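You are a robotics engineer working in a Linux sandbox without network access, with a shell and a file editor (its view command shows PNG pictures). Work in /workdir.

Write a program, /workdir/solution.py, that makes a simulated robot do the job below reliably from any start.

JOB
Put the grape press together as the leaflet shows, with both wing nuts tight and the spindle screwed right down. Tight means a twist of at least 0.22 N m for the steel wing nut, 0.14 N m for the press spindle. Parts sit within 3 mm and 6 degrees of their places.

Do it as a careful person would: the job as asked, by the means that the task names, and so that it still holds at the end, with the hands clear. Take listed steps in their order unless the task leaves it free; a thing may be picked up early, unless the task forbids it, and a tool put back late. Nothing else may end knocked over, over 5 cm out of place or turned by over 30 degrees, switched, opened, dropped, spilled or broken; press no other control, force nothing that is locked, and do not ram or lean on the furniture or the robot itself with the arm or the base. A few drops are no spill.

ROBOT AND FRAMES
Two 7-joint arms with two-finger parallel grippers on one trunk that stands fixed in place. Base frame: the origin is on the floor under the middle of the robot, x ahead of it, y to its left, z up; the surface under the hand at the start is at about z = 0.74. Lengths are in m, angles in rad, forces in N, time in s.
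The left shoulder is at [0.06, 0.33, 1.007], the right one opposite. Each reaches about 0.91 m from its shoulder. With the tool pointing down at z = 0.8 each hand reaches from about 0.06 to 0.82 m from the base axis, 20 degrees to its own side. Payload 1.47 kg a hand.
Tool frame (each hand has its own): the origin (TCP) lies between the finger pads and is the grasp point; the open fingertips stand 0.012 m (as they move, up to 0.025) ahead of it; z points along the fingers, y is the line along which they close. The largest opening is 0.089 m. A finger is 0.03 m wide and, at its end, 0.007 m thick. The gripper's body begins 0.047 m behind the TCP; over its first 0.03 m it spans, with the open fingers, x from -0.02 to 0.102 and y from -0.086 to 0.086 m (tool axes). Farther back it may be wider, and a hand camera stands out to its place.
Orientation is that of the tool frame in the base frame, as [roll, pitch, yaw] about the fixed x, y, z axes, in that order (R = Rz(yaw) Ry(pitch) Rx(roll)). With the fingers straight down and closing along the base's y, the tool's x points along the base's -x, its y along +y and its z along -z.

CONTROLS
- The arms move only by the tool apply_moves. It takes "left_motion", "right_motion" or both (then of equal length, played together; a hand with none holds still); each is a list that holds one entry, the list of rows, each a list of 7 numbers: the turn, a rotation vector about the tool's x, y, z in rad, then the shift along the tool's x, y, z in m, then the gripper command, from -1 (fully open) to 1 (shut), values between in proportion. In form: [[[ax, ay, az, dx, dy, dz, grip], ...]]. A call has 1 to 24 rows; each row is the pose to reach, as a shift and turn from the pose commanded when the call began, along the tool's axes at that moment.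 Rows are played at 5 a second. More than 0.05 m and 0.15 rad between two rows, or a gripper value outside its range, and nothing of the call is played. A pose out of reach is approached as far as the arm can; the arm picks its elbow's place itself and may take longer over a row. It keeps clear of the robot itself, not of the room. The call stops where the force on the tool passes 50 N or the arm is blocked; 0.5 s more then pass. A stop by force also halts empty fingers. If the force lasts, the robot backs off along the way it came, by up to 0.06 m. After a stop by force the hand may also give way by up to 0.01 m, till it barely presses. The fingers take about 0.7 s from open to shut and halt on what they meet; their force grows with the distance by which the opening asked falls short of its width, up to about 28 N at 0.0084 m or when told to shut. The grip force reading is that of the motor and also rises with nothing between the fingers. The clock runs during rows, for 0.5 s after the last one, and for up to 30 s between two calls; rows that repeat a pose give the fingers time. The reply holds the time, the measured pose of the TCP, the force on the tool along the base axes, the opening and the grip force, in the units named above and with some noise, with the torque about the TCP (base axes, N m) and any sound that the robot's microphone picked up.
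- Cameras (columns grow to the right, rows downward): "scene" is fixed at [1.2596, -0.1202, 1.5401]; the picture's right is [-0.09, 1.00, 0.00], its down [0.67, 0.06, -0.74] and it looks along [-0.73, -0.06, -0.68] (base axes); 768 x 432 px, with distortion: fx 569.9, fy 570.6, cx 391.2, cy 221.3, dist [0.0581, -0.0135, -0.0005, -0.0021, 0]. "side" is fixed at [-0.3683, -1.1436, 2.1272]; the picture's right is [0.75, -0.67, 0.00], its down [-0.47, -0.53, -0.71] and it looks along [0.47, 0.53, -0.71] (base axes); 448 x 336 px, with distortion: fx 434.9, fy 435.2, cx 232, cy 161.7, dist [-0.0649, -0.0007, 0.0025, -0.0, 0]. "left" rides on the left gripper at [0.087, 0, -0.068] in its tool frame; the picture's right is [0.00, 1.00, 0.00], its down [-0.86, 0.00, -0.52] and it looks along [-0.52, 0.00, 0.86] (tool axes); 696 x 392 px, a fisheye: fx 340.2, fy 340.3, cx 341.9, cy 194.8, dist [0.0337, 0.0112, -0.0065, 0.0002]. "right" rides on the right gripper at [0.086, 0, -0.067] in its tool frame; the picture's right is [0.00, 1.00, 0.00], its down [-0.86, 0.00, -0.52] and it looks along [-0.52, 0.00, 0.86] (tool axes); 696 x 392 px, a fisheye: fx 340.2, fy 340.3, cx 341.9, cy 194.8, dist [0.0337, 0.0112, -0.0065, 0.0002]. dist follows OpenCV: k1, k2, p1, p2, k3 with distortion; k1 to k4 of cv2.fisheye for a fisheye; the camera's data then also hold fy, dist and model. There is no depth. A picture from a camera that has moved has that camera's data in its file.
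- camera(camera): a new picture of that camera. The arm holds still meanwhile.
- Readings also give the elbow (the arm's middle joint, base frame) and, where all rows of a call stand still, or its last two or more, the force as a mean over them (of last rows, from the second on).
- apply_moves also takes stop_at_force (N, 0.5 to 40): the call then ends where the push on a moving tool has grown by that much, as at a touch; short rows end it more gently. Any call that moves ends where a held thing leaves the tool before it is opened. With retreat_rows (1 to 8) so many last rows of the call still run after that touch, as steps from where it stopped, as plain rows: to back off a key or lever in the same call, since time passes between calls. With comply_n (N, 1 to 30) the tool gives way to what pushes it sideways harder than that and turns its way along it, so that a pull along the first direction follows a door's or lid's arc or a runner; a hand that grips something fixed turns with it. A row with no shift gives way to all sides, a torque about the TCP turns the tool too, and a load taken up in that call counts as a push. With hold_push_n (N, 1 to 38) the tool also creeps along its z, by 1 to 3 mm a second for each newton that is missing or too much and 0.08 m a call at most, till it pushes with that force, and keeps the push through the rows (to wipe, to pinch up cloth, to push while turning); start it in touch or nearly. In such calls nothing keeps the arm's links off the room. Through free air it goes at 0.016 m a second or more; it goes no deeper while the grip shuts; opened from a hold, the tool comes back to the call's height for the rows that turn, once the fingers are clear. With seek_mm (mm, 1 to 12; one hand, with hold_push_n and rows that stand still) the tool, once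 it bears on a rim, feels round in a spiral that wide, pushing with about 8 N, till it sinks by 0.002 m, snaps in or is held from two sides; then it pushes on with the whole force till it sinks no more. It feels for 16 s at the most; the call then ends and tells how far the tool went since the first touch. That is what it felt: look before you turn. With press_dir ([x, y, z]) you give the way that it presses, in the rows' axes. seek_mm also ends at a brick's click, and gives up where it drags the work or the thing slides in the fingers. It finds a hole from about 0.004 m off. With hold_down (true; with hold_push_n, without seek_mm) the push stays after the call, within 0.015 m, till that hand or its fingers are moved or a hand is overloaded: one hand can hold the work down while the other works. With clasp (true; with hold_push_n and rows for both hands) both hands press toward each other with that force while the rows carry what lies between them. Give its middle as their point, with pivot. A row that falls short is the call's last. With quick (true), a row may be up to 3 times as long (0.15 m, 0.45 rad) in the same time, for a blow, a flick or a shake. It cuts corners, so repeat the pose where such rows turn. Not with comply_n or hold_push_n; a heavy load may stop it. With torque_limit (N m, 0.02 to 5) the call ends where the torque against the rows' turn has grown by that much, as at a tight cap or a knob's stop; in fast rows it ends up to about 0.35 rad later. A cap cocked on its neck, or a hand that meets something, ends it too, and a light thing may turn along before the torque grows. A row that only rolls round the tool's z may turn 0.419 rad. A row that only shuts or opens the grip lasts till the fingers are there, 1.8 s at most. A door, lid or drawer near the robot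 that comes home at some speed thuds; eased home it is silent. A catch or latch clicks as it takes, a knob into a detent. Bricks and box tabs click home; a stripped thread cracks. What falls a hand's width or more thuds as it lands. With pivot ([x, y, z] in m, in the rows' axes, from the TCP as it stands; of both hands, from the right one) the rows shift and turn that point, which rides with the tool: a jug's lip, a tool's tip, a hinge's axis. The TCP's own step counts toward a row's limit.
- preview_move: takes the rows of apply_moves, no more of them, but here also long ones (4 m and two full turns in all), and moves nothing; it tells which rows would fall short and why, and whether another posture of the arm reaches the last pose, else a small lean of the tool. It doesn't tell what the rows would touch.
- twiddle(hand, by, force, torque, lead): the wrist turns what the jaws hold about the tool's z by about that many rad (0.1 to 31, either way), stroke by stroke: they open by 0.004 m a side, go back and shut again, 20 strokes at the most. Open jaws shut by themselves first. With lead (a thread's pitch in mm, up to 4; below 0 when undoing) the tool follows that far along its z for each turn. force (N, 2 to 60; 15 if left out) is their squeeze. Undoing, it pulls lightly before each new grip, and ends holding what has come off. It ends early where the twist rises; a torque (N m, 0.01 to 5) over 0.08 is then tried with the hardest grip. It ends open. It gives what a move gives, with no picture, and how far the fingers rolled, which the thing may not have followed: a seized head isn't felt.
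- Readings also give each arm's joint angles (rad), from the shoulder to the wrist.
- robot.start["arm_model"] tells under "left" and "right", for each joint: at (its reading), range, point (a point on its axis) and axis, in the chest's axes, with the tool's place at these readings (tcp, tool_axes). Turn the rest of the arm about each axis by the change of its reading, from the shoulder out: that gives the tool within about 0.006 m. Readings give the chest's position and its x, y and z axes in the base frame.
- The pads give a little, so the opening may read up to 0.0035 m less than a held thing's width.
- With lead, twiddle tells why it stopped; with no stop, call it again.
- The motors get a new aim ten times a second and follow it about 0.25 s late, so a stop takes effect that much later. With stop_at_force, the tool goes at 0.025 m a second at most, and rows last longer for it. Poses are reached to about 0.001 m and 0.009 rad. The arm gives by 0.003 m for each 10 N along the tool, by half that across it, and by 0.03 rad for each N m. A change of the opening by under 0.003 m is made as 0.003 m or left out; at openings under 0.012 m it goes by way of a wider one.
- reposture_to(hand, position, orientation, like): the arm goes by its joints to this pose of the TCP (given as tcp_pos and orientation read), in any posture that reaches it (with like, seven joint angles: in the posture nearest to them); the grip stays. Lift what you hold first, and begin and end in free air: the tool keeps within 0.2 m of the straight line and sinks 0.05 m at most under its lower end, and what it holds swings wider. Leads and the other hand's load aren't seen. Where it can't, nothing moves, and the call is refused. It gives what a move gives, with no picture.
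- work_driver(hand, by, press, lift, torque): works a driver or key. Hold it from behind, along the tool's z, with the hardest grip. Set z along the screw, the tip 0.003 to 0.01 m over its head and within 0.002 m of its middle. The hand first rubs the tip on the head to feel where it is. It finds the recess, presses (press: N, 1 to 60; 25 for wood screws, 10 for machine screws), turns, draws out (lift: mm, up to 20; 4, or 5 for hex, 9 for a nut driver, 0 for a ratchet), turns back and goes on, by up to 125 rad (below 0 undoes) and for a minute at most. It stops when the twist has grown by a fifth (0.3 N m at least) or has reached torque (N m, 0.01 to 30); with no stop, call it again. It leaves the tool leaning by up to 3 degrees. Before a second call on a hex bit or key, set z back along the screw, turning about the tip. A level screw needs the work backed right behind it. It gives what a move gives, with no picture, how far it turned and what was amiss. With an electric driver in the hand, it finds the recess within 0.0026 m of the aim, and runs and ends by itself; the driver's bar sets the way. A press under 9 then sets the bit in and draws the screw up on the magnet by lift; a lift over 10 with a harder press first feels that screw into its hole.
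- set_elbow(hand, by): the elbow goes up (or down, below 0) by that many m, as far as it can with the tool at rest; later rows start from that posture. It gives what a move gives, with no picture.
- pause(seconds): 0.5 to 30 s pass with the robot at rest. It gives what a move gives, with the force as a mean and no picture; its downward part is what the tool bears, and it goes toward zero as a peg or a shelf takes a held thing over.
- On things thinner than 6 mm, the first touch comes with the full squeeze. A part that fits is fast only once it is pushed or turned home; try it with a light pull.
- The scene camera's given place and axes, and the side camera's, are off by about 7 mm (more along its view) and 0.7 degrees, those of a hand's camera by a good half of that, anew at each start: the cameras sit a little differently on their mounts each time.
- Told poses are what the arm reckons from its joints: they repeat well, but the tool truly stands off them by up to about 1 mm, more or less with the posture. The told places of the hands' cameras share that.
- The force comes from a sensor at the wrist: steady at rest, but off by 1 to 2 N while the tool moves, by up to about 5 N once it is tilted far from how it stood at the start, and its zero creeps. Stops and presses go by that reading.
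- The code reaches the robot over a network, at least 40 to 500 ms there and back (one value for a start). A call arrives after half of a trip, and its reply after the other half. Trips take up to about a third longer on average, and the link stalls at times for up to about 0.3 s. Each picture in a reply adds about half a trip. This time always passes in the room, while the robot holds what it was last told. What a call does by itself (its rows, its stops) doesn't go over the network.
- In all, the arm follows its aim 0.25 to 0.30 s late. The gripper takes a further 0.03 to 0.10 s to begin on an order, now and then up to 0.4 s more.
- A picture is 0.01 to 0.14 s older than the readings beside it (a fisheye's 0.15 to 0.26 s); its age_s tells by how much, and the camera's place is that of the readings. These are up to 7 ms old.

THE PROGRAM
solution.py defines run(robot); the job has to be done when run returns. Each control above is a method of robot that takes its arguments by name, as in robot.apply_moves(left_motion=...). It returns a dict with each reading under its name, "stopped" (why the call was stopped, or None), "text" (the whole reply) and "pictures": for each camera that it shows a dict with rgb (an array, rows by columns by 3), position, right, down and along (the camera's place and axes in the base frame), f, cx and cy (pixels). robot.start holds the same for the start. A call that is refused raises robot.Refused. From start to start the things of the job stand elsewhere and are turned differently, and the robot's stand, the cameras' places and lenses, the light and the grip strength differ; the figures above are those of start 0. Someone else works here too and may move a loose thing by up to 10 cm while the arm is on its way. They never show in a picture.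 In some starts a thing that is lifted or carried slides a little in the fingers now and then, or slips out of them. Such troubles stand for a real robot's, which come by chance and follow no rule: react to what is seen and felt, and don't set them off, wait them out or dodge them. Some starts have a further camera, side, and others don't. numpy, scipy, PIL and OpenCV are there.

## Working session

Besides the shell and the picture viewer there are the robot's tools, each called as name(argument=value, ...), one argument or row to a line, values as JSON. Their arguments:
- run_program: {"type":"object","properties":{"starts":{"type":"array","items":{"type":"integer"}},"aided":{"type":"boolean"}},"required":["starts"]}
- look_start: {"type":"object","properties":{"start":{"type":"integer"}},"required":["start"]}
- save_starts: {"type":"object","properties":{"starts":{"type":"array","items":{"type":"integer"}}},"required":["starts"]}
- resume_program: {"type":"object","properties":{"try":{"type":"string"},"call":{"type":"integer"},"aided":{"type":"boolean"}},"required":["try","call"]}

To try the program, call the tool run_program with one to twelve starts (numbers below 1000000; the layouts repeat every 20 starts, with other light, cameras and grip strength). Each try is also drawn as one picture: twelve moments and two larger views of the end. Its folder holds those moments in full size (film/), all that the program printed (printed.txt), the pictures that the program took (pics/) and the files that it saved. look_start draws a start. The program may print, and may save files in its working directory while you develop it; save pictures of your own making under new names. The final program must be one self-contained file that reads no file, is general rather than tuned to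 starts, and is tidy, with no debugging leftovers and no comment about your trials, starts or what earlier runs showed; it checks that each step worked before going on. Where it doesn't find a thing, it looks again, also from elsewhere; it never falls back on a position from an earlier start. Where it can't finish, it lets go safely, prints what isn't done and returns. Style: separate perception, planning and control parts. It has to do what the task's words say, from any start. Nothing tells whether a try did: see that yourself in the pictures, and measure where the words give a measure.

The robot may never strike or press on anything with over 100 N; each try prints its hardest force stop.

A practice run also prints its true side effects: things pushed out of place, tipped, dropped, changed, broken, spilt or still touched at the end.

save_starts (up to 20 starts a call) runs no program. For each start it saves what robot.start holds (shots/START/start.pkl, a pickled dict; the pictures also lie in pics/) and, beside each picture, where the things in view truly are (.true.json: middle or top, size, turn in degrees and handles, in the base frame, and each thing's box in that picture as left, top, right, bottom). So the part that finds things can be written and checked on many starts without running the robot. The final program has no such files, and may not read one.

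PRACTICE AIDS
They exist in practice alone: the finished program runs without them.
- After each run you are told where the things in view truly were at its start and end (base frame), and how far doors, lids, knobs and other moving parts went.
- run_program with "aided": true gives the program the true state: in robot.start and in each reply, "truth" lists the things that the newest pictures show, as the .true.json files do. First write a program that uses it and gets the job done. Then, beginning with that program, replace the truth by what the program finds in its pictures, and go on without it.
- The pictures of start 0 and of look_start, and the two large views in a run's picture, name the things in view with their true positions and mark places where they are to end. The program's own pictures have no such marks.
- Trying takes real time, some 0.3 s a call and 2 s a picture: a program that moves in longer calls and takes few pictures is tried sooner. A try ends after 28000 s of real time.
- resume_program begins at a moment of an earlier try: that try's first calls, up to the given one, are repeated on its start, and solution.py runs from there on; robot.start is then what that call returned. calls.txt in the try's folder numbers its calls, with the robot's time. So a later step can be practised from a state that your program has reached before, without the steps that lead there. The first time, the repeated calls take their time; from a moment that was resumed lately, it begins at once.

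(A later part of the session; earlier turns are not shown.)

View /workdir/v/a.png

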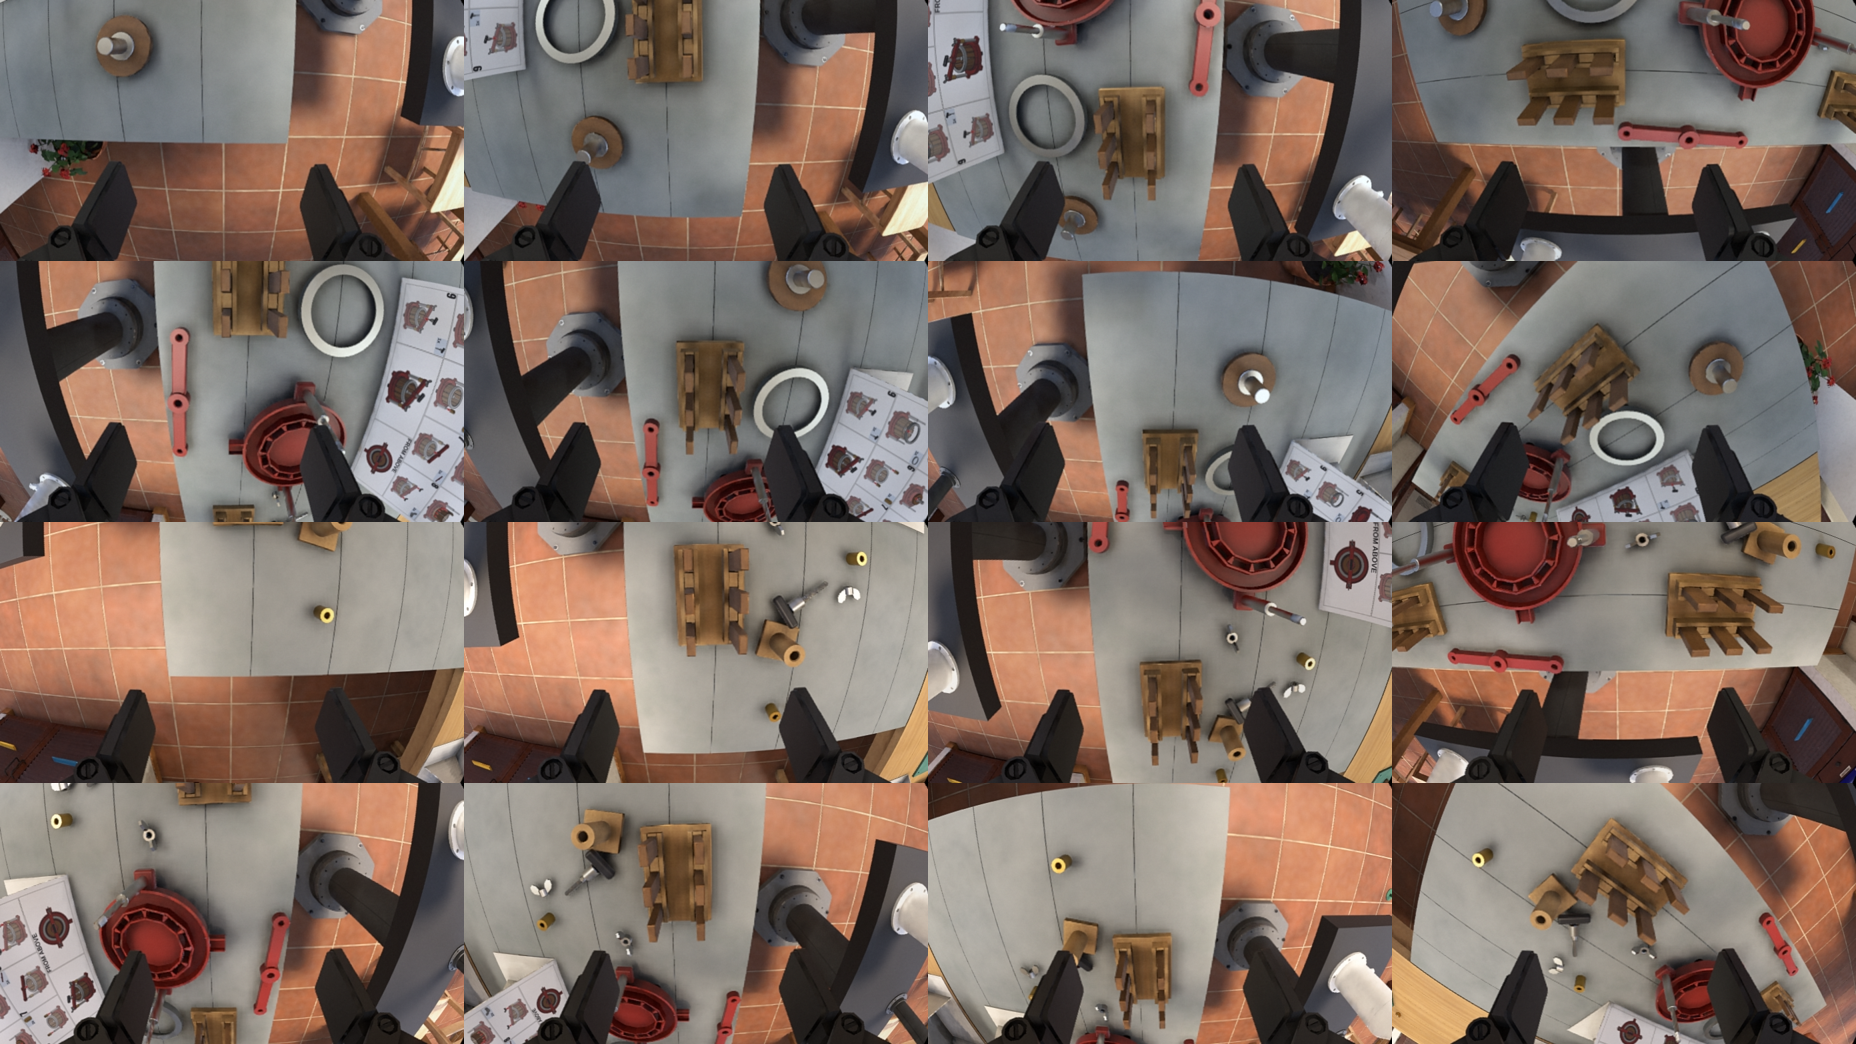

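```bash
cd /workdir && ls && wc -l src/* *.py && cat build.py devtail.py
```

```text
ba.py
build.py
dev.py
devtail.py
e1.py
explore_lib.py
lib.py
pics
runs
shots
solution.py
src
start0
t1.py
t2.py
t3.py
t4.py
v
   10 src/p0_head.py
  203 src/p1_geometry.py
   28 src/p2_models.py
  144 src/p3a_views.py
   53 src/p4a_kinematics.py
   87 src/p5a_arm.py
   40 ba.py
    7 build.py
   73 dev.py
   23 devtail.py
   19 e1.py
   44 explore_lib.py
   90 lib.py
  568 solution.py
   28 t1.py
   16 t2.py
   15 t3.py
    9 t4.py
 1457 total
import glob,sys
s=''.join(open(f).read() for f in sorted(glob.glob('src/p*.py')))
if len(sys.argv)>1:
    s+=open('devtail.py').read()
    if sys.argv[1]=='dev': s+='\n_run = run\ndef run(robot):\n    _run(Logged(robot))\n'
    else: s+='\n'+open(sys.argv[1]).read()
open('solution.py','w').write(s); print(len(s.splitlines()),'lines')


# ---- dev only ----
import pickle as _pickle, time as _time
class Logged:
    def __init__(s, robot):
        s.r = robot; s.Refused = robot.Refused; s.start = robot.start; s.f = open('log.pkl', 'wb'); s.n = 0; s.t0 = _time.time(); s.dump('start', {}, robot.start)
    def dump(s, name, kw, rep):
        rep = dict(rep); rep.pop('truth', None)
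        rep['pictures'] = {c: {k: v for k, v in p.items() if k != 'rgb'} for c, p in rep.get('pictures', {}).items()}
        rep['real'] = _time.time() - s.t0
        _pickle.dump((name, kw, rep), s.f); s.f.flush()
    def __getattr__(s, name):
        def call(**kw):
            s.n += 1
            try: rep = getattr(s.r, name)(**kw)
            except s.Refused as e:
                s.dump(name, kw, {'refused': str(e)}); print('REFUSED', name, e); raise
            s.dump(name, kw, rep)
            odd = {k: v for k, v in rep.items() if k not in s.start and not any(w in k for w in ('joints allow', 'mean force', 'stops so far', 'taken', 'truth', 'every row'))}
            if odd or rep.get('stopped'): print('  [%d] %s %s %s' % (s.n, name, rep.get('stopped') or '', odd or ''))
            return rep
        return call
```

```bash
cd /workdir && cat src/p0_head.py src/p1_geometry.py src/p2_models.py
```

```text
"""Assembles the grape press in the leaflet's order: plate, staves, hoop, collars, yoke, wing nuts, spindle.

The file has five parts: geometry, models of the things, perception, planning and control; the job's steps come last.
"""
import itertools
import math

import cv2
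import numpy as np
from scipy.spatial.transform import Rotation


# ======================================================================================================================
# Geometry: poses and simple solids
# ======================================================================================================================

X, Y, Z = np.eye(3)


def turned(vector):
    return Rotation.from_rotvec(vector).as_matrix()


def rotation_vector(matrix):
    return Rotation.from_matrix(matrix[:3, :3]).as_rotvec()


def pose(position=(0, 0, 0), rotation=None):
    result = np.eye(4)
    result[:3, 3] = position
    if rotation is not None:
        result[:3, :3] = rotation
    return result


def shift(x=0.0, y=0.0, z=0.0):
    return pose((x, y, z))


def turn(axis, angle):
    return pose(rotation=turned(axis * angle))


def inverse(frame):
    return pose(-frame[:3, 3] @ frame[:3, :3], frame[:3, :3].T)


def carry(frame, points):
    return np.asarray(points, float) @ frame[:3, :3].T + frame[:3, 3]


def yaw_of(frame):
    return math.atan2(frame[1, 0], frame[0, 0])


def wrap(angle, period=2 * math.pi):
    return (angle + period / 2) % period - period / 2


def unit(vectors):
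    return vectors / (np.linalg.norm(vectors, axis=-1, keepdims=True) + 1e-12)


def apart(first, second):
    """Level distance between two poses."""
    return float(np.linalg.norm(first[:2, 3] - second[:2, 3]))


def spaced(start, end, step):
    """Points spread along a line, and its direction at each."""
    count = max(1, round(float(np.linalg.norm(end - start)) / step))
    share = (np.arange(count)[:, None] + 0.5) / count
    return start + share * (end - start), np.tile(unit(end - start), (count, 1))


class Solid:
    """A convex outline drawn out along z from low to high, perhaps with a bore, placed by a frame.

    lines names the edges that show in pictures: t(op), b(ottom), s(ide), and the bore's top h(ole) and f(oot).
    """

    def __init__(self, low, high, frame, lines):
        self.low, self.high, self.lines = low, high, lines
        self.frame = np.eye(4) if frame is None else frame
        self.back = inverse(self.frame)

    def placed(self, frame, lines=None):
        other = object.__new__(type(self))
        other.__dict__.update(self.__dict__)
        Solid.__init__(other, self.low, self.high, frame @ self.frame, self.lines if lines is None else lines)
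        return other

    def distance(self, points):
        """Signed distance of points from the surface."""
        local = carry(self.back, points)
        side = self.level_distance(local[..., :2])
        end = np.maximum(self.low - local[..., 2], local[..., 2] - self.high)
        return np.hypot(np.maximum(side, 0), np.maximum(end, 0)) + np.minimum(np.maximum(side, end), 0)

    def hides(self, points, eye):
        """Which of the points the solid hides from the eye."""
        start = carry(self.back, points)
        way = carry(self.back, eye) - start
        way[np.abs(way) < 1e-9] = 1e-9
        ends = (np.array([self.low, self.high]) - start[:, 2:]) / way[:, 2:]
        enter, leave = self.level_span(start[:, :2], way[:, :2], False)
        enter = np.maximum(np.maximum(enter, ends.min(1)), 0)
        leave = np.minimum(np.minimum(leave, ends.max(1)), 1)
        hidden = leave > enter
        if self.bore:
            bore_enter, bore_leave = self.level_span(start[:, :2], way[:, :2], True)
            hidden &= (bore_enter > enter) | (bore_leave < leave)
        return hidden

    def edges(self, eye, step):
        """Points on the edges that face the eye, their directions, and a way from each into the solid."""
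        eye = carry(self.back, eye)
        found = [(np.zeros((0, 3)),) * 3]
        for letter, inner, height, up in (("t", False, self.high, 1), ("b", False, self.low, -1),
                                          ("h", True, self.high, 1), ("f", True, self.low, -1)):
            if letter in self.lines and (self.bore or not inner):
                points, along = self.rim(inner, step)
                points = points + Z * height
                outward = np.cross(along, Z) * (-1 if inner else 1)
                seen = (np.sum((eye - points) * outward, 1) > 0) | ((eye[2] - height) * up > 0)
                found.append((points[seen], along[seen], -outward[seen] - Z * up))
        if "s" in self.lines:
            for foot, inward in self.uprights(eye):
                points, along = spaced(foot + Z * self.low, foot + Z * self.high, step)
                found.append((points, along, np.tile(inward, (len(points), 1))))
        points, along, inward = (np.concatenate(part) for part in zip(*found))
        return carry(self.frame, points), along @ self.back[:3, :3], inward @ self.back[:3, :3]


class Cylinder(Solid):
    def __init__(self, radius, low, high, frame=None, bore=0.0, lines="tbsh"):
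        super().__init__(low, high, frame, lines)
        self.radius, self.bore = radius, bore

    def level_distance(self, points):
        radius = np.linalg.norm(points, axis=-1)
        return np.maximum(radius - self.radius, self.bore - radius) if self.bore else radius - self.radius

    def level_span(self, start, way, inner):
        square, mixed = np.sum(way * way, 1), np.sum(start * way, 1)
        root = mixed ** 2 - square * (np.sum(start * start, 1) - (self.bore if inner else self.radius) ** 2)
        half = np.where(root > 0, np.sqrt(np.abs(root)) / square, -1e9)
        return -mixed / square - half, -mixed / square + half

    def rim(self, inner, step):
        radius = self.bore if inner else self.radius
        angles = np.linspace(0, 2 * math.pi, max(12, round(2 * math.pi * radius / step)), endpoint=False)
        outward = np.stack([np.cos(angles), np.sin(angles), 0 * angles], 1)
        return outward * radius, np.cross(Z, outward)

    def uprights(self, eye):
        distance = math.hypot(eye[0], eye[1])
        if distance <= self.radius:
            return []
        angles = math.atan2(eye[1], eye[0]) + np.array([1, -1]) * math.acos(self.radius / distance)
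        return [(way * self.radius, -way) for way in np.stack([np.cos(angles), np.sin(angles), [0, 0]], 1)]


class Prism(Solid):
    """Its corners run anticlockwise; a bore is the same outline, scaled by that factor."""

    def __init__(self, corners, low, high, frame=None, bore=0.0, lines="tbsh"):
        super().__init__(low, high, frame, lines)
        self.corners, self.bore = np.c_[np.array(corners, float), np.zeros(len(corners))], bore
        self.normals = unit(np.cross(np.roll(self.corners, -1, 0) - self.corners, Z))[:, :2]
        self.offsets = np.sum(self.normals * self.corners[:, :2], 1)
        self.radius = float(np.linalg.norm(self.corners, axis=1).max())

    def level_distance(self, points):
        along = points @ self.normals.T
        outer = (along - self.offsets).max(-1)
        return np.maximum(outer, -(along - self.offsets * self.bore).max(-1)) if self.bore else outer

    def level_span(self, start, way, inner):
        rate = way @ self.normals.T
        rate[np.abs(rate) < 1e-12] = 1e-12
        meets = (self.offsets * (self.bore if inner else 1) - start @ self.normals.T) / rate
        return np.where(rate < 0, meets, -1e9).max(1), np.where(rate > 0, meets, 1e9).min(1)

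    def rim(self, inner, step):
        corners = self.corners * (self.bore if inner else 1)
        sides = [spaced(a, b, step) for a, b in zip(corners, np.roll(corners, -1, 0))]
        return tuple(np.concatenate(part) for part in zip(*sides))

    def uprights(self, eye):
        facing = self.normals @ eye[:2] > self.offsets
        inward = -unit(np.c_[self.normals + np.roll(self.normals, 1, 0), np.zeros(len(facing))])
        return [(self.corners[i], inward[i]) for i in np.flatnonzero(facing | np.roll(facing, 1))]


def box(xs, ys, zs, frame=None, lines="tbs"):
    (x0, x1), (y0, y1) = (sorted(span) if np.ndim(span) else (-span, span) for span in (xs, ys))
    return Prism([(x0, y0), (x1, y0), (x1, y1), (x0, y1)], zs[0], zs[1], frame, lines=lines)


def placed(solids, frame, lines=None):
    return [solid.placed(frame, lines) for solid in solids]


def visible_edges(solids, eye, step, screens=()):
    """Points and directions of the solids' edges that neither the solids nor the screens hide from the eye."""
    parts = [solid.edges(eye, step) for solid in solids]
    owner = np.concatenate([np.full(len(part[0]), index) for index, part in enumerate(parts)])
    points, along, inward = (np.concatenate(part) for part in zip(*parts))
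    probes, seen = points + 0.0002 * inward, np.ones(len(points), bool)
    for index, solid in enumerate(itertools.chain(solids, screens)):
        seen &= ~solid.hides(probes, eye) | (owner == index)
    return points[seen], along[seen], inward[seen]


# ======================================================================================================================
# Models: the hand, and the things of the job (in metres; each thing stands on z = 0 of its own frame)
# ======================================================================================================================

TABLE = 0.74
FULL_OPENING = 0.0888


def fingertip(opening):
    """How far the fingertips stand ahead of the TCP: the fingers swing on links."""
    return -0.03 + math.sqrt(0.055 ** 2 - (opening / 2 - 0.0089) ** 2)


def pad_solids(opening):
    tip, half = fingertip(opening), opening / 2
    return [box(0.015, (side * half, side * (half + 0.007)), (tip - 0.04, tip)) for side in (1, -1)]


def finger_screens(opening):
    """What the fingers hide from the hand's own camera, with a margin."""
    tip, half = fingertip(opening), opening / 2
    return [box(0.03, 0.06, (-0.16, -0.045))] + [solid for side in (1, -1) for solid in (
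        box(0.016, (side * (half - 0.0006), side * (half + 0.008)), (tip - 0.04, tip + 0.001)),
        box(0.013, (side * half, side * (half + 0.015)), (tip - 0.04, tip - 0.008)),
        box(0.018, (side * (half - 0.001), side * (half + 0.021)), (-0.06, tip - 0.034)),
        box(0.012, (side * half, side * (half + 0.047)), (-0.08, tip - 0.05)))]
```

```bash
cd /workdir && cat src/p3a_views.py src/p4a_kinematics.py src/p5a_arm.py
```

```text
# ======================================================================================================================
# Perception: pictures, and the fitting of models to their edges
# ======================================================================================================================

class Mount:
    """How a hand camera truly sits, against its told place: a shift and a turn in the camera's axes."""

    def __init__(self):
        self.error = np.zeros(6)
        self.doubt = np.array([0.005, 0.005, 0.008, 0.008, 0.008, 0.008])


class View:
    """A hand camera's picture, with the tool's pose and the solids of the hand that stand in its way."""

    def __init__(self, picture, mount, tool, screens):
        self.mount, self.tool, self.screens = mount, tool, screens
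        self.rgb = np.asarray(picture["rgb"], np.uint8)
        left, _, right = np.linalg.svd(np.array([picture["right"], picture["down"], picture["along"]], float).T)
        self.told = pose(picture["position"], left @ right)
        self.focal = np.array([picture["f"], picture["fy"]], float)
        self.middle = np.array([picture["cx"], picture["cy"]], float)
        self.lens = np.r_[1.0, picture["dist"]][::-1]
        self.size = np.array(self.rgb.shape[1::-1])
        self.tone = cv2.GaussianBlur(np.log(self.rgb.astype(np.float32) + 12), (0, 0), 0.6)

    @property
    def frame(self):
        return self.told @ pose(self.mount.error[:3], turned(self.mount.error[3:]))

    @property
    def eye(self):
        return self.frame[:3, 3]

    def project(self, points):
        local = carry(inverse(self.frame), points)
        radius = np.hypot(local[..., 0], local[..., 1]) + 1e-12
        angle = np.minimum(np.arctan2(radius, local[..., 2]), 1.4)
        return local[..., :2] * (angle * np.polyval(self.lens, angle ** 2) / radius)[..., None] * self.focal + self.middle

    def rays(self, pixels):
        flat = (np.asarray(pixels, float) - self.middle) / self.focal
        radius = angle = np.linalg.norm(flat, axis=-1, keepdims=True) + 1e-12
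        for _ in range(8):
            angle = radius / np.polyval(self.lens, angle ** 2)
        return np.concatenate([flat * np.sin(angle) / radius, np.cos(angle)], -1) @ self.frame[:3, :3].T

    def inside(self, pixels, margin=4):
        return (np.all((pixels > margin) & (pixels < self.size - 1 - margin), -1)
                & (np.linalg.norm(pixels - self.middle, axis=-1) < 375))

    @staticmethod
    def read(image, pixels):
        pixels = np.asarray(pixels, np.float32)
        return cv2.remap(image, pixels[..., 0], pixels[..., 1], cv2.INTER_LINEAR, borderMode=cv2.BORDER_REPLICATE)

    def find_edges(self, pixels, normals, reach):
        """Along each normal, the offset in pixels of the likeliest edge within reach, and its contrast."""
        steps = np.arange(-reach - 1.5, reach + 1.6, 0.5)
        tangents = normals[:, ::-1] * (1, -1)
        line = pixels[:, None] + steps[None, :, None] * normals[:, None]
        profile = sum(self.read(self.tone, line + side * tangents[:, None]) for side in (-1.2, 0, 1.2)) / 3
        change = profile[:, 4:] - profile[:, :-4]
        bright = change.mean(-1)
        contrast = np.sqrt(bright ** 2 + 3 * np.sum((change - bright[..., None]) ** 2, -1))
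        steps, before, here, after = steps[3:-3], contrast[:, :-2], contrast[:, 1:-1], contrast[:, 2:]
        merit = np.where((here > before) & (here >= after), here / (here + 0.15), 0) * np.exp(-(steps / reach) ** 2)
        best = np.arange(len(pixels)), merit.argmax(1)
        fraction = (before[best] - after[best]) / np.minimum(before[best] - 2 * here[best] + after[best], -1e-6) / 2
        return steps[best[1]] + 0.5 * np.clip(fraction, -0.5, 0.5), np.where(merit[best] > 0, here[best], 0)


class Body:
    """A model and its pose. doubt tells how far it may shift along, and turn about, its own axes.

    The pose of a body that is in_hand is given in the tool's frame.
    """

    def __init__(self, solids, frame, doubt, in_hand=False, screens=(), step=0.002):
        self.solids, self.frame, self.in_hand, self.screens, self.step = solids, frame, in_hand, screens, step
        self.doubt = np.maximum(np.array(doubt, float), 1e-7)
        self.support, self.count = 0.0, 0

    def outline(self, view):
        """The edge points, in the body's frame, that the view should show, and their directions."""
        frame = self.seen_frame(view)
        screens = placed(list(self.screens) + ([] if self.in_hand else view.screens), inverse(frame))
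        points, along, _ = visible_edges(self.solids, carry(inverse(frame), view.eye), self.step, screens)
        keep = view.inside(view.project(carry(frame, points)))
        return points[keep], along[keep]

    def seen_frame(self, view):
        return view.tool @ self.frame if self.in_hand else self.frame


def edge_terms(body, view, outline, reach):
    """For a body's outline in a view: the misses in pixels, their weights, and their slopes by body and by mount."""
    frame, camera = body.seen_frame(view), view.frame
    points = carry(frame, outline[0])
    pixels = view.project(points)
    slopes = np.stack([view.project(points + 1e-5 * axis) - pixels for axis in (X, Y, Z)], -1) / 1e-5
    normals = unit(np.einsum("nij,nj->ni", slopes, outline[1] @ frame[:3, :3].T))[:, ::-1] * (1, -1)
    misses, contrast = view.find_edges(pixels, normals, reach)
    weights = np.clip((contrast - 0.02) / 0.1, 0, 1) * np.maximum(1 - (misses / (reach + 0.5)) ** 2, 0) ** 2
    pull = np.einsum("ni,nij->nj", normals, slopes)
    by_body, by_mount = (np.c_[pull @ f[:3, :3], np.cross(points - f[:3, 3], pull) @ f[:3, :3]] for f in (frame, camera))
    return misses, weights, by_body, -by_mount


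def fit(sightings, reaches=(4, 3, 2, 1.5, 1), mount=None):
    """Moves the bodies, and the mount if one is given, till the models' edges lie on those in the pictures.

    sightings is a list of (body, view). Afterwards each body's support is the share of its outline that was found.
    """
    bodies = list(dict.fromkeys(body for body, _ in sightings))
    stiffness = np.concatenate([body.doubt for body in bodies] + [mount.doubt if mount else np.ones(6)]) ** -2.0
    moved = np.r_[np.zeros(6 * len(bodies)), mount.error if mount else np.zeros(6)]
    outlines = []
    for stage, reach in enumerate(reaches):
        if stage % 2 == 0:
            outlines = [(body, view, body.outline(view)) for body, view in sightings]
            outlines = [entry for entry in outlines if len(entry[2][0])]
        for _ in range(3):
            matrix, vector = np.diag(stiffness), -stiffness * moved
            for body in bodies:
                body.support, body.count = 0.0, 0
            for body, view, outline in outlines:
                misses, weights, by_body, by_mount = edge_terms(body, view, outline, reach)
                body.support += float(np.sum(weights > 0.15))
                body.count += len(weights)
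                slopes = np.c_[by_body, by_mount * (mount is view.mount)]
                where = np.r_[6 * bodies.index(body) + np.arange(6), len(moved) - 6 + np.arange(6)]
                matrix[np.ix_(where, where)] += slopes.T @ (slopes * weights[:, None])
                vector[where] += slopes.T @ (weights * misses)
            step = np.linalg.solve(matrix, vector)
            moved += step
            for body, change in zip(bodies, step.reshape(-1, 6)):
                body.frame = body.frame @ pose(change[:3], turned(change[3:]))
            if mount:
                mount.error = moved[-6:].copy()
    for body in bodies:
        body.support /= max(body.count, 1)


# ======================================================================================================================
# Planning: what the arms reach
# ======================================================================================================================

def facing(position, heading, lean=0.0):
    """A tool pose with the fingers down and the camera looking along heading; lean swings the fingers that way."""
    return pose(position, turned(Z * heading) @ turned(-Y * lean) @ np.diag([-1.0, 1.0, -1.0]))


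def heading_of(tool):
    return math.atan2(-tool[0, 1], tool[1, 1])


class Kinematics:
    """An arm's joints, from the model that the robot gives."""

    def __init__(self, model, chest):
        self.at = np.array(model["at"], float)
        self.range = np.array(model["range"], float)
        self.points = carry(chest, model["point"])
        self.axes = unit(np.array(model["axis"], float) @ chest[:3, :3].T)
        self.tool = chest @ pose(model["tcp"], np.array(model["tool_axes"], float).T)
        self.shoulder = self.points[0]
        self.sense = float(np.sign(self.axes[0, 2]))

    def forward(self, joints):
        """The tool's pose, and each joint's point and axis."""
        frame, points, axes = np.eye(4), np.zeros((7, 3)), np.zeros((7, 3))
        for index, rotation in enumerate(Rotation.from_rotvec(self.axes * (joints - self.at)[:, None]).as_matrix()):
            point = self.points[index]
            points[index], axes[index] = carry(frame, point), frame[:3, :3] @ self.axes[index]
            frame = frame @ pose(point - rotation @ point, rotation)
        return frame @ self.tool, points, axes

    def solve(self, tool):
        """Joint angles that reach the pose with the elbow up, or None."""
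        out = tool[:3, 3] - 0.25 * tool[:3, 2] - self.shoulder
        joints = np.array([self.sense * math.atan2(out[1], out[0]), 0.1, 0, 1.7, 0, 1.4, 0])
        start = self.forward(joints)[0]
        joints[6] = self.sense * wrap(heading_of(start) - heading_of(tool))
        free = [0, 1, 3, 4, 5, 6]
        for _ in range(25):
            frame, points, axes = self.forward(joints)
            miss = np.r_[tool[:3, 3] - frame[:3, 3], 0.3 * rotation_vector(tool[:3, :3] @ frame[:3, :3].T)]
            if np.linalg.norm(miss) < 3e-4:
                joints[6] = wrap(joints[6])
                return joints
            slopes = np.c_[np.cross(axes, frame[:3, 3] - points), 0.3 * axes][free].T
            step = slopes.T @ np.linalg.solve(slopes @ slopes.T + 1e-4 * np.eye(6), miss)
            joints[free] += step * min(1.0, 0.6 / np.abs(step).max())
        return None


# ======================================================================================================================
# Control: moving an arm
# ======================================================================================================================

class Trouble(Exception):
    """A step did not go as planned."""


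def between(start, end, stride=0.04, twist=0.13):
    """Poses along the straight way from start (left out) to end."""
    offset, rotation = end[:3, 3] - start[:3, 3], rotation_vector(inverse(start) @ end)
    count = max(1, math.ceil(max(np.linalg.norm(offset) / stride, np.linalg.norm(rotation) / twist)))
    return [pose(start[:3, 3] + offset * share, start[:3, :3] @ turned(rotation * share))
            for share in np.arange(1, count + 1) / count]


class Arm:
    """One arm with its hand and camera. aim is the commanded pose of the tool, tool the measured one."""

    def __init__(self, robot, side):
        start = robot.start
        self.robot, self.side = robot, side
        self.kinematics = Kinematics(start["arm_model"][side], pose(start["chest position"], np.array(start["chest axes"]).T))
        self.mount = Mount()
        self.grip = -1.0
        self.note(start)
        self.aim = self.tool

    def note(self, reply):
        side = self.side
        self.tool = pose(reply[side + "_tcp_pos"], Rotation.from_euler("xyz", reply[side + "_orientation"]).as_matrix())
        self.joints = np.array(reply[side + "_joint angles"], float)
        self.opening = float(reply[side + "_width"])
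        self.force = np.array(reply.get(side + "_mean force", reply[side + "_wrist_force"]), float)
        self.torque = np.array(reply[side + "_ft_torque"], float)
        self.stopped = reply["stopped"]
        self.short = any(key.startswith(side + " hand out of reach") for key in reply)
        self.reply = reply

    def play(self, poses, **options):
        """Runs the tool through the poses. Tells whether it got to the end."""
        poses = list(poses)
        while poses:
            rows, back = [], inverse(self.aim)
            for step in (back @ entry for entry in poses[:24]):
                rotation = rotation_vector(step)
                if rows and np.linalg.norm(rotation) > 2.9:
                    break
                rows.append([float(value) for value in (*rotation, *step[:3, 3], self.grip)])
            self.note(self.robot.apply_moves(**{self.side + "_motion": [rows]}, **options))
            if self.stopped or self.short:
                self.aim = self.tool
                return False
            self.aim, poses = poses[len(rows) - 1], poses[len(rows):]
        return True

    def set_opening(self, opening):
        self.grip = float(np.clip(1 - 2 * opening / FULL_OPENING, -1, 1))
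        self.play([self.aim] * 2)

    def reposture(self, goal):
        """Goes to the pose by the joints, into the posture with the elbow up."""
        joints = self.kinematics.solve(goal)
        self.note(self.robot.reposture_to(hand=self.side, position=[float(value) for value in goal[:3, 3]], like=joints.tolist(),
                                          orientation=Rotation.from_matrix(goal[:3, :3]).as_euler("xyz").tolist()))
        self.aim = self.tool

    def swing(self, goal):
        """Poses on the way to goal, turning whichever way round the wrist allows."""
        start, sense = self.aim, self.kinematics.sense
        out = [frame[:2, 3] - 0.25 * frame[:2, 2] - self.kinematics.shoulder[:2] for frame in (start, goal)]
        wrist = [wrap(heading_of(frame) - math.atan2(way[1], way[0]) - math.pi) for frame, way in zip((start, goal), out)]
        wrist[0] = -sense * self.joints[6] + wrap(wrist[0] + sense * self.joints[6])
        yaw = wrist[1] - wrist[0] + wrap(math.atan2(out[1][1], out[1][0]) - math.atan2(out[0][1], out[0][0]))
        rest = rotation_vector(start[:3, :3].T @ turned(-Z * yaw) @ goal[:3, :3])
        offset = goal[:3, 3] - start[:3, 3]
        count = max(1, math.ceil(max(np.linalg.norm(offset) / 0.045, (abs(yaw) + np.linalg.norm(rest)) / 0.145)))
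        return [pose(start[:3, 3] + offset * share, turned(Z * yaw * share) @ start[:3, :3] @ turned(rest * share))
                for share in np.arange(1, count + 1) / count]

    def look(self):
        return self.view(self.robot.camera(camera=self.side)["pictures"][self.side])

    def view(self, picture):
        return View(picture, self.mount, self.tool, placed(finger_screens(self.opening), self.tool))
```

```bash
cd /workdir && cat dev.py t1.py e1.py
```

```text
"""dev helpers: loads the src parts into this namespace"""
import glob, json, pickle, os, sys, time
from PIL import Image, ImageDraw
for _f in sorted(glob.glob('/workdir/src/p*.py')):
    exec(compile(open(_f).read(), _f, 'exec'))
np.set_printoptions(precision=4, suppress=True, linewidth=160)
def br(a,g=0.7): return (255*(np.asarray(a)/255.)**g).astype(np.uint8)
def sheet(ims,cols,path='v/a.png'):
    ims=[Image.fromarray(i) if isinstance(i,np.ndarray) else i for i in ims]
    w=max(i.width for i in ims);h=max(i.height for i in ims)
    W=Image.new('RGB',(w*cols,h*((len(ims)+cols-1)//cols)))
    for k,i in enumerate(ims): W.paste(i,((k%cols)*w,(k//cols)*h))
    W.save(path)
def picture(path):
    path=path.replace('.png','').replace('.json','')
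    d=json.load(open(path+'.json')); d['rgb']=np.array(Image.open(path+'.png').convert('RGB')); return d
def draw(view,bodies,k=3,size=None,g=0.7,pad=12,dots=True):
    uv=[view.project(carry(b.seen_frame(view),b.outline(view)[0])) for b in bodies]
    allp=np.concatenate(uv)
    if len(allp)==0: allp=np.array([[0,0],[695,391]])
    lo=(allp.min(0)-pad).astype(int); hi=(allp.max(0)+pad).astype(int)
    if size:
        c=(lo+hi)/2; h=int(max(hi-lo)/2); lo=(c-h).astype(int); hi=lo+2*h; k=size/(2*h)
    im=Image.fromarray(br(view.rgb,g)).crop((*lo,*hi)); im=im.resize((int(round(im.width*k)),int(round(im.height*k))),Image.BICUBIC); d=ImageDraw.Draw(im)
    if dots:
      for i,p in enumerate(uv):
        for u,v in (p-lo+0.5)*k: d.rectangle((u-0.5,v-0.5,u+0.5,v+0.5),fill=[(0,255,0),(0,255,255),(255,255,0),(255,0,255)][i%4])
    return im
def energy(solids,frames_views,step=0.0015):
    "sum of edge contrast on the model's outline"
    tot=0;n=0
    for frame,v in frames_views:
        b=Body(solids,frame,np.ones(6),step=step); P,T=b.outline(v)
        if not len(P): continue
        P=carry(frame,P);T=T@frame[:3,:3].T
        a=v.project(P); nn=unit(v.project(P+1e-4*T)-a)[:,::-1]*(1,-1)
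        ch=(v.read(v.tone,(a+nn*0.7)[None])-v.read(v.tone,(a-nn*0.7)[None]))[0]
        m=ch.mean(-1); c=np.sqrt(m**2+3*np.sum((ch-m[:,None])**2,-1))
        tot+=np.sum(c/(c+0.3)); n+=len(c)
    return tot/max(n,1)
def tune(make,dims,frames_views,span=0.002,rounds=2,keys=None):
    "coordinate search of dimensions"
    dims=dict(dims)
    for r in range(rounds):
        for k in keys or dims:
            xs=dims[k]+np.linspace(-span,span,9)/(1+2*r)
            e=np.array([energy(make(**{**dims,k:x}),frames_views) for x in xs]); i=int(e.argmax())
            x=xs[i]
            if 0<i<8: x+=(xs[1]-xs[0])*0.5*(e[i-1]-e[i+1])/(e[i-1]-2*e[i]+e[i+1])
            dims[k]=round(float(x),5)
    return dims
def readlog(run):
    out=[]; f=open(f'{run}/log.pkl','rb')
    while True:
        try: out.append(pickle.load(f))
        except EOFError: break
    files=sorted(glob.glob(f'{run}/pics/*.png'),key=lambda p:int(os.path.basename(p).split('_')[0]))
    by={}
    for p in files: by.setdefault(p.split('_')[-1][:-4],[]).append(p)
    for name,kw,rep in out:
        for c,p in rep.get('pictures',{}).items(): p['file']=by[c].pop(0) if by.get(c) else None
    return out
def logviews(run,mounts=None,sel=None):
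    "list of (call index, side, View)"
    mounts=mounts or {'left':Mount(),'right':Mount()}; out=[]; last=None
    for i,(name,kw,rep) in enumerate(readlog(run)):
        if 'left_tcp_pos' in rep: last=rep
        for c,p in rep.get('pictures',{}).items():
            if c in mounts and (sel is None or i in sel):
                p=dict(p); p['rgb']=np.array(Image.open(p['file']).convert('RGB'))
                tool=pose(last[c+'_tcp_pos'],Rotation.from_euler('xyz',last[c+'_orientation']).as_matrix())
                v=View(p,mounts[c],tool,placed(finger_screens(last[c+'_width']),tool)); v.opening=last[c+'_width']; v.call=i; v.side=c; out.append(v)
    return out
from dev import *
X0=json.load(open('v/cal0.json')); G=json.load(open('v/g5.json'))
CAM=pose((0.087,0,-0.068),np.array([[0,1,0],[-0.8563,0,-0.5165],[-0.5165,0,0.8563]]).T)
def fingers(w):
    tip=-0.03+0.055*math.cos(math.asin((w/2-0.0089)/0.055))
    return [box(0.016,(s*(w/2-0.001),s*(w/2+0.02)),(-0.06,tip+0.001)) for s in (1,-1)]
M={h:Mount() for h in X0}
for h in M: M[h].error=np.array(X0[h])
def V(f):
    d=picture(f); v=View(d,M['right' if 'right' in f else 'left'],None,[]); v.tool=v.told@inverse(CAM); v.screens=placed(fingers(0.0888),v.tool); return v
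def g(*ks): return [V(f) for k in ks for f in G[k]]
def gon(a): r=a/math.cos(math.pi/12); return [(r*math.cos(k*math.pi/6),r*math.sin(k*math.pi/6)) for k in range(12)]
def base(top,a0,a1,a2,a3,w0,w1,r0,r1,rimz,ro,ri,low,floor,py,sh,pr,sr,tipz,lx,ly,lz,sx,sy,sz):
    S=[Prism(gon(a1),floor,top,bore=a0/a1,lines='th'),Prism(gon(a3),floor,top,bore=a2/a3,lines='th')]
    S+=[Prism([(r0,-w0),(r1,-w1),(r1,w1),(r0,w0)],floor,top,turn(Z,k*math.pi/6),lines='t') for k in range(12)]
    S+=[Cylinder(ro,floor,rimz,bore=ri,lines='thf'),Cylinder(ro,low,floor,lines='b')]
    for s in (1,-1):
        S+=[box(lx,(s*0.09,s*ly),(low,lz),lines='t'),Cylinder(pr,lz,sh,shift(y=s*py),lines='ts'),Cylinder(sr,sh,tipz,shift(y=s*py),lines='ts')]
    S+=[box((-sx,-0.09),sy,(0.02,sz),lines='t')]
    return S
D=dict(top=0.0486,a0=0.0485,a1=0.0515,a2=0.0645,a3=0.0675,w0=0.001,w1=0.0037,r0=0.0545,r1=0.0645,rimz=0.0425,ro=0.093,ri=0.089,low=0.014,floor=0.03,py=0.108,sh=0.11,pr=0.007,sr=0.004,tipz=0.165,lx=0.013,ly=0.121,lz=0.031,sx=0.118,sy=0.011,sz=0.036)
if __name__=='__main__':
    vs=g('base','post')+g('rack')[:2]
    b=Body(base(**D),shift(0.574,-0.200,0.74)@turn(Z,0.025),(0.01,0.01,0,0,0,0.1))
    t=time.time(); fit([(b,v) for v in vs],(2,1.5,1)); print(time.time()-t,b.frame[:3,3],yaw_of(b.frame),b.support,b.count)
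    D=tune(base,D,[(b.frame,v) for v in vs[:4]+vs[8:]],span=0.003); print(D)
    b.solids=base(**D); fit([(b,v) for v in vs],(2,1.5,1),M['right']); print(b.frame[:3,3],yaw_of(b.frame),b.support,M['right'].error)
    sheet([draw(vs[i],[b],size=800) for i in (1,9)],2)
def run(robot):
    robot = Logged(robot)
    np.set_printoptions(precision=3, suppress=True, linewidth=160)
    arms = {s: Arm(robot, s) for s in ('left', 'right')}
    def go(a, g):
        ok = a.play(a.swing(g) + [g]); print(a.side, ok, a.tool[:3,3], a.joints, a.kinematics.solve(g), a.reply['time'])
    for s, a in arms.items():
        m = 1 if s == 'left' else -1
        g = facing((0.42, m*0.5, 1.06), m*math.pi/2)
        a.reposture(g); print(a.tool[:3,3], a.joints, a.reply['time'])
    for s, a in arms.items():
        m = 1 if s == 'left' else -1
        ys = (0.42, 0.26, 0.1) if s == 'left' else (0.6, 0.42, 0.24)
        for y in ys: go(a, facing((0.55, m*y, 1.0), m*math.pi/2, -0.2)); a.look()
        go(a, facing((0.6, m*ys[2], 1.0), math.pi, 0.0)); a.look()
        for y in ys[::-1]: go(a, facing((0.55, m*(y-0.02), 1.0), -m*math.pi/2, -0.1)); a.look()
        go(a, facing((0.55, m*ys[1], 1.0), -m*0.7, 0.0)); a.look()
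        go(a, facing((0.42, m*0.5, 1.06), -m*math.pi/2))
    print('real', _time.time() - robot.t0)
```

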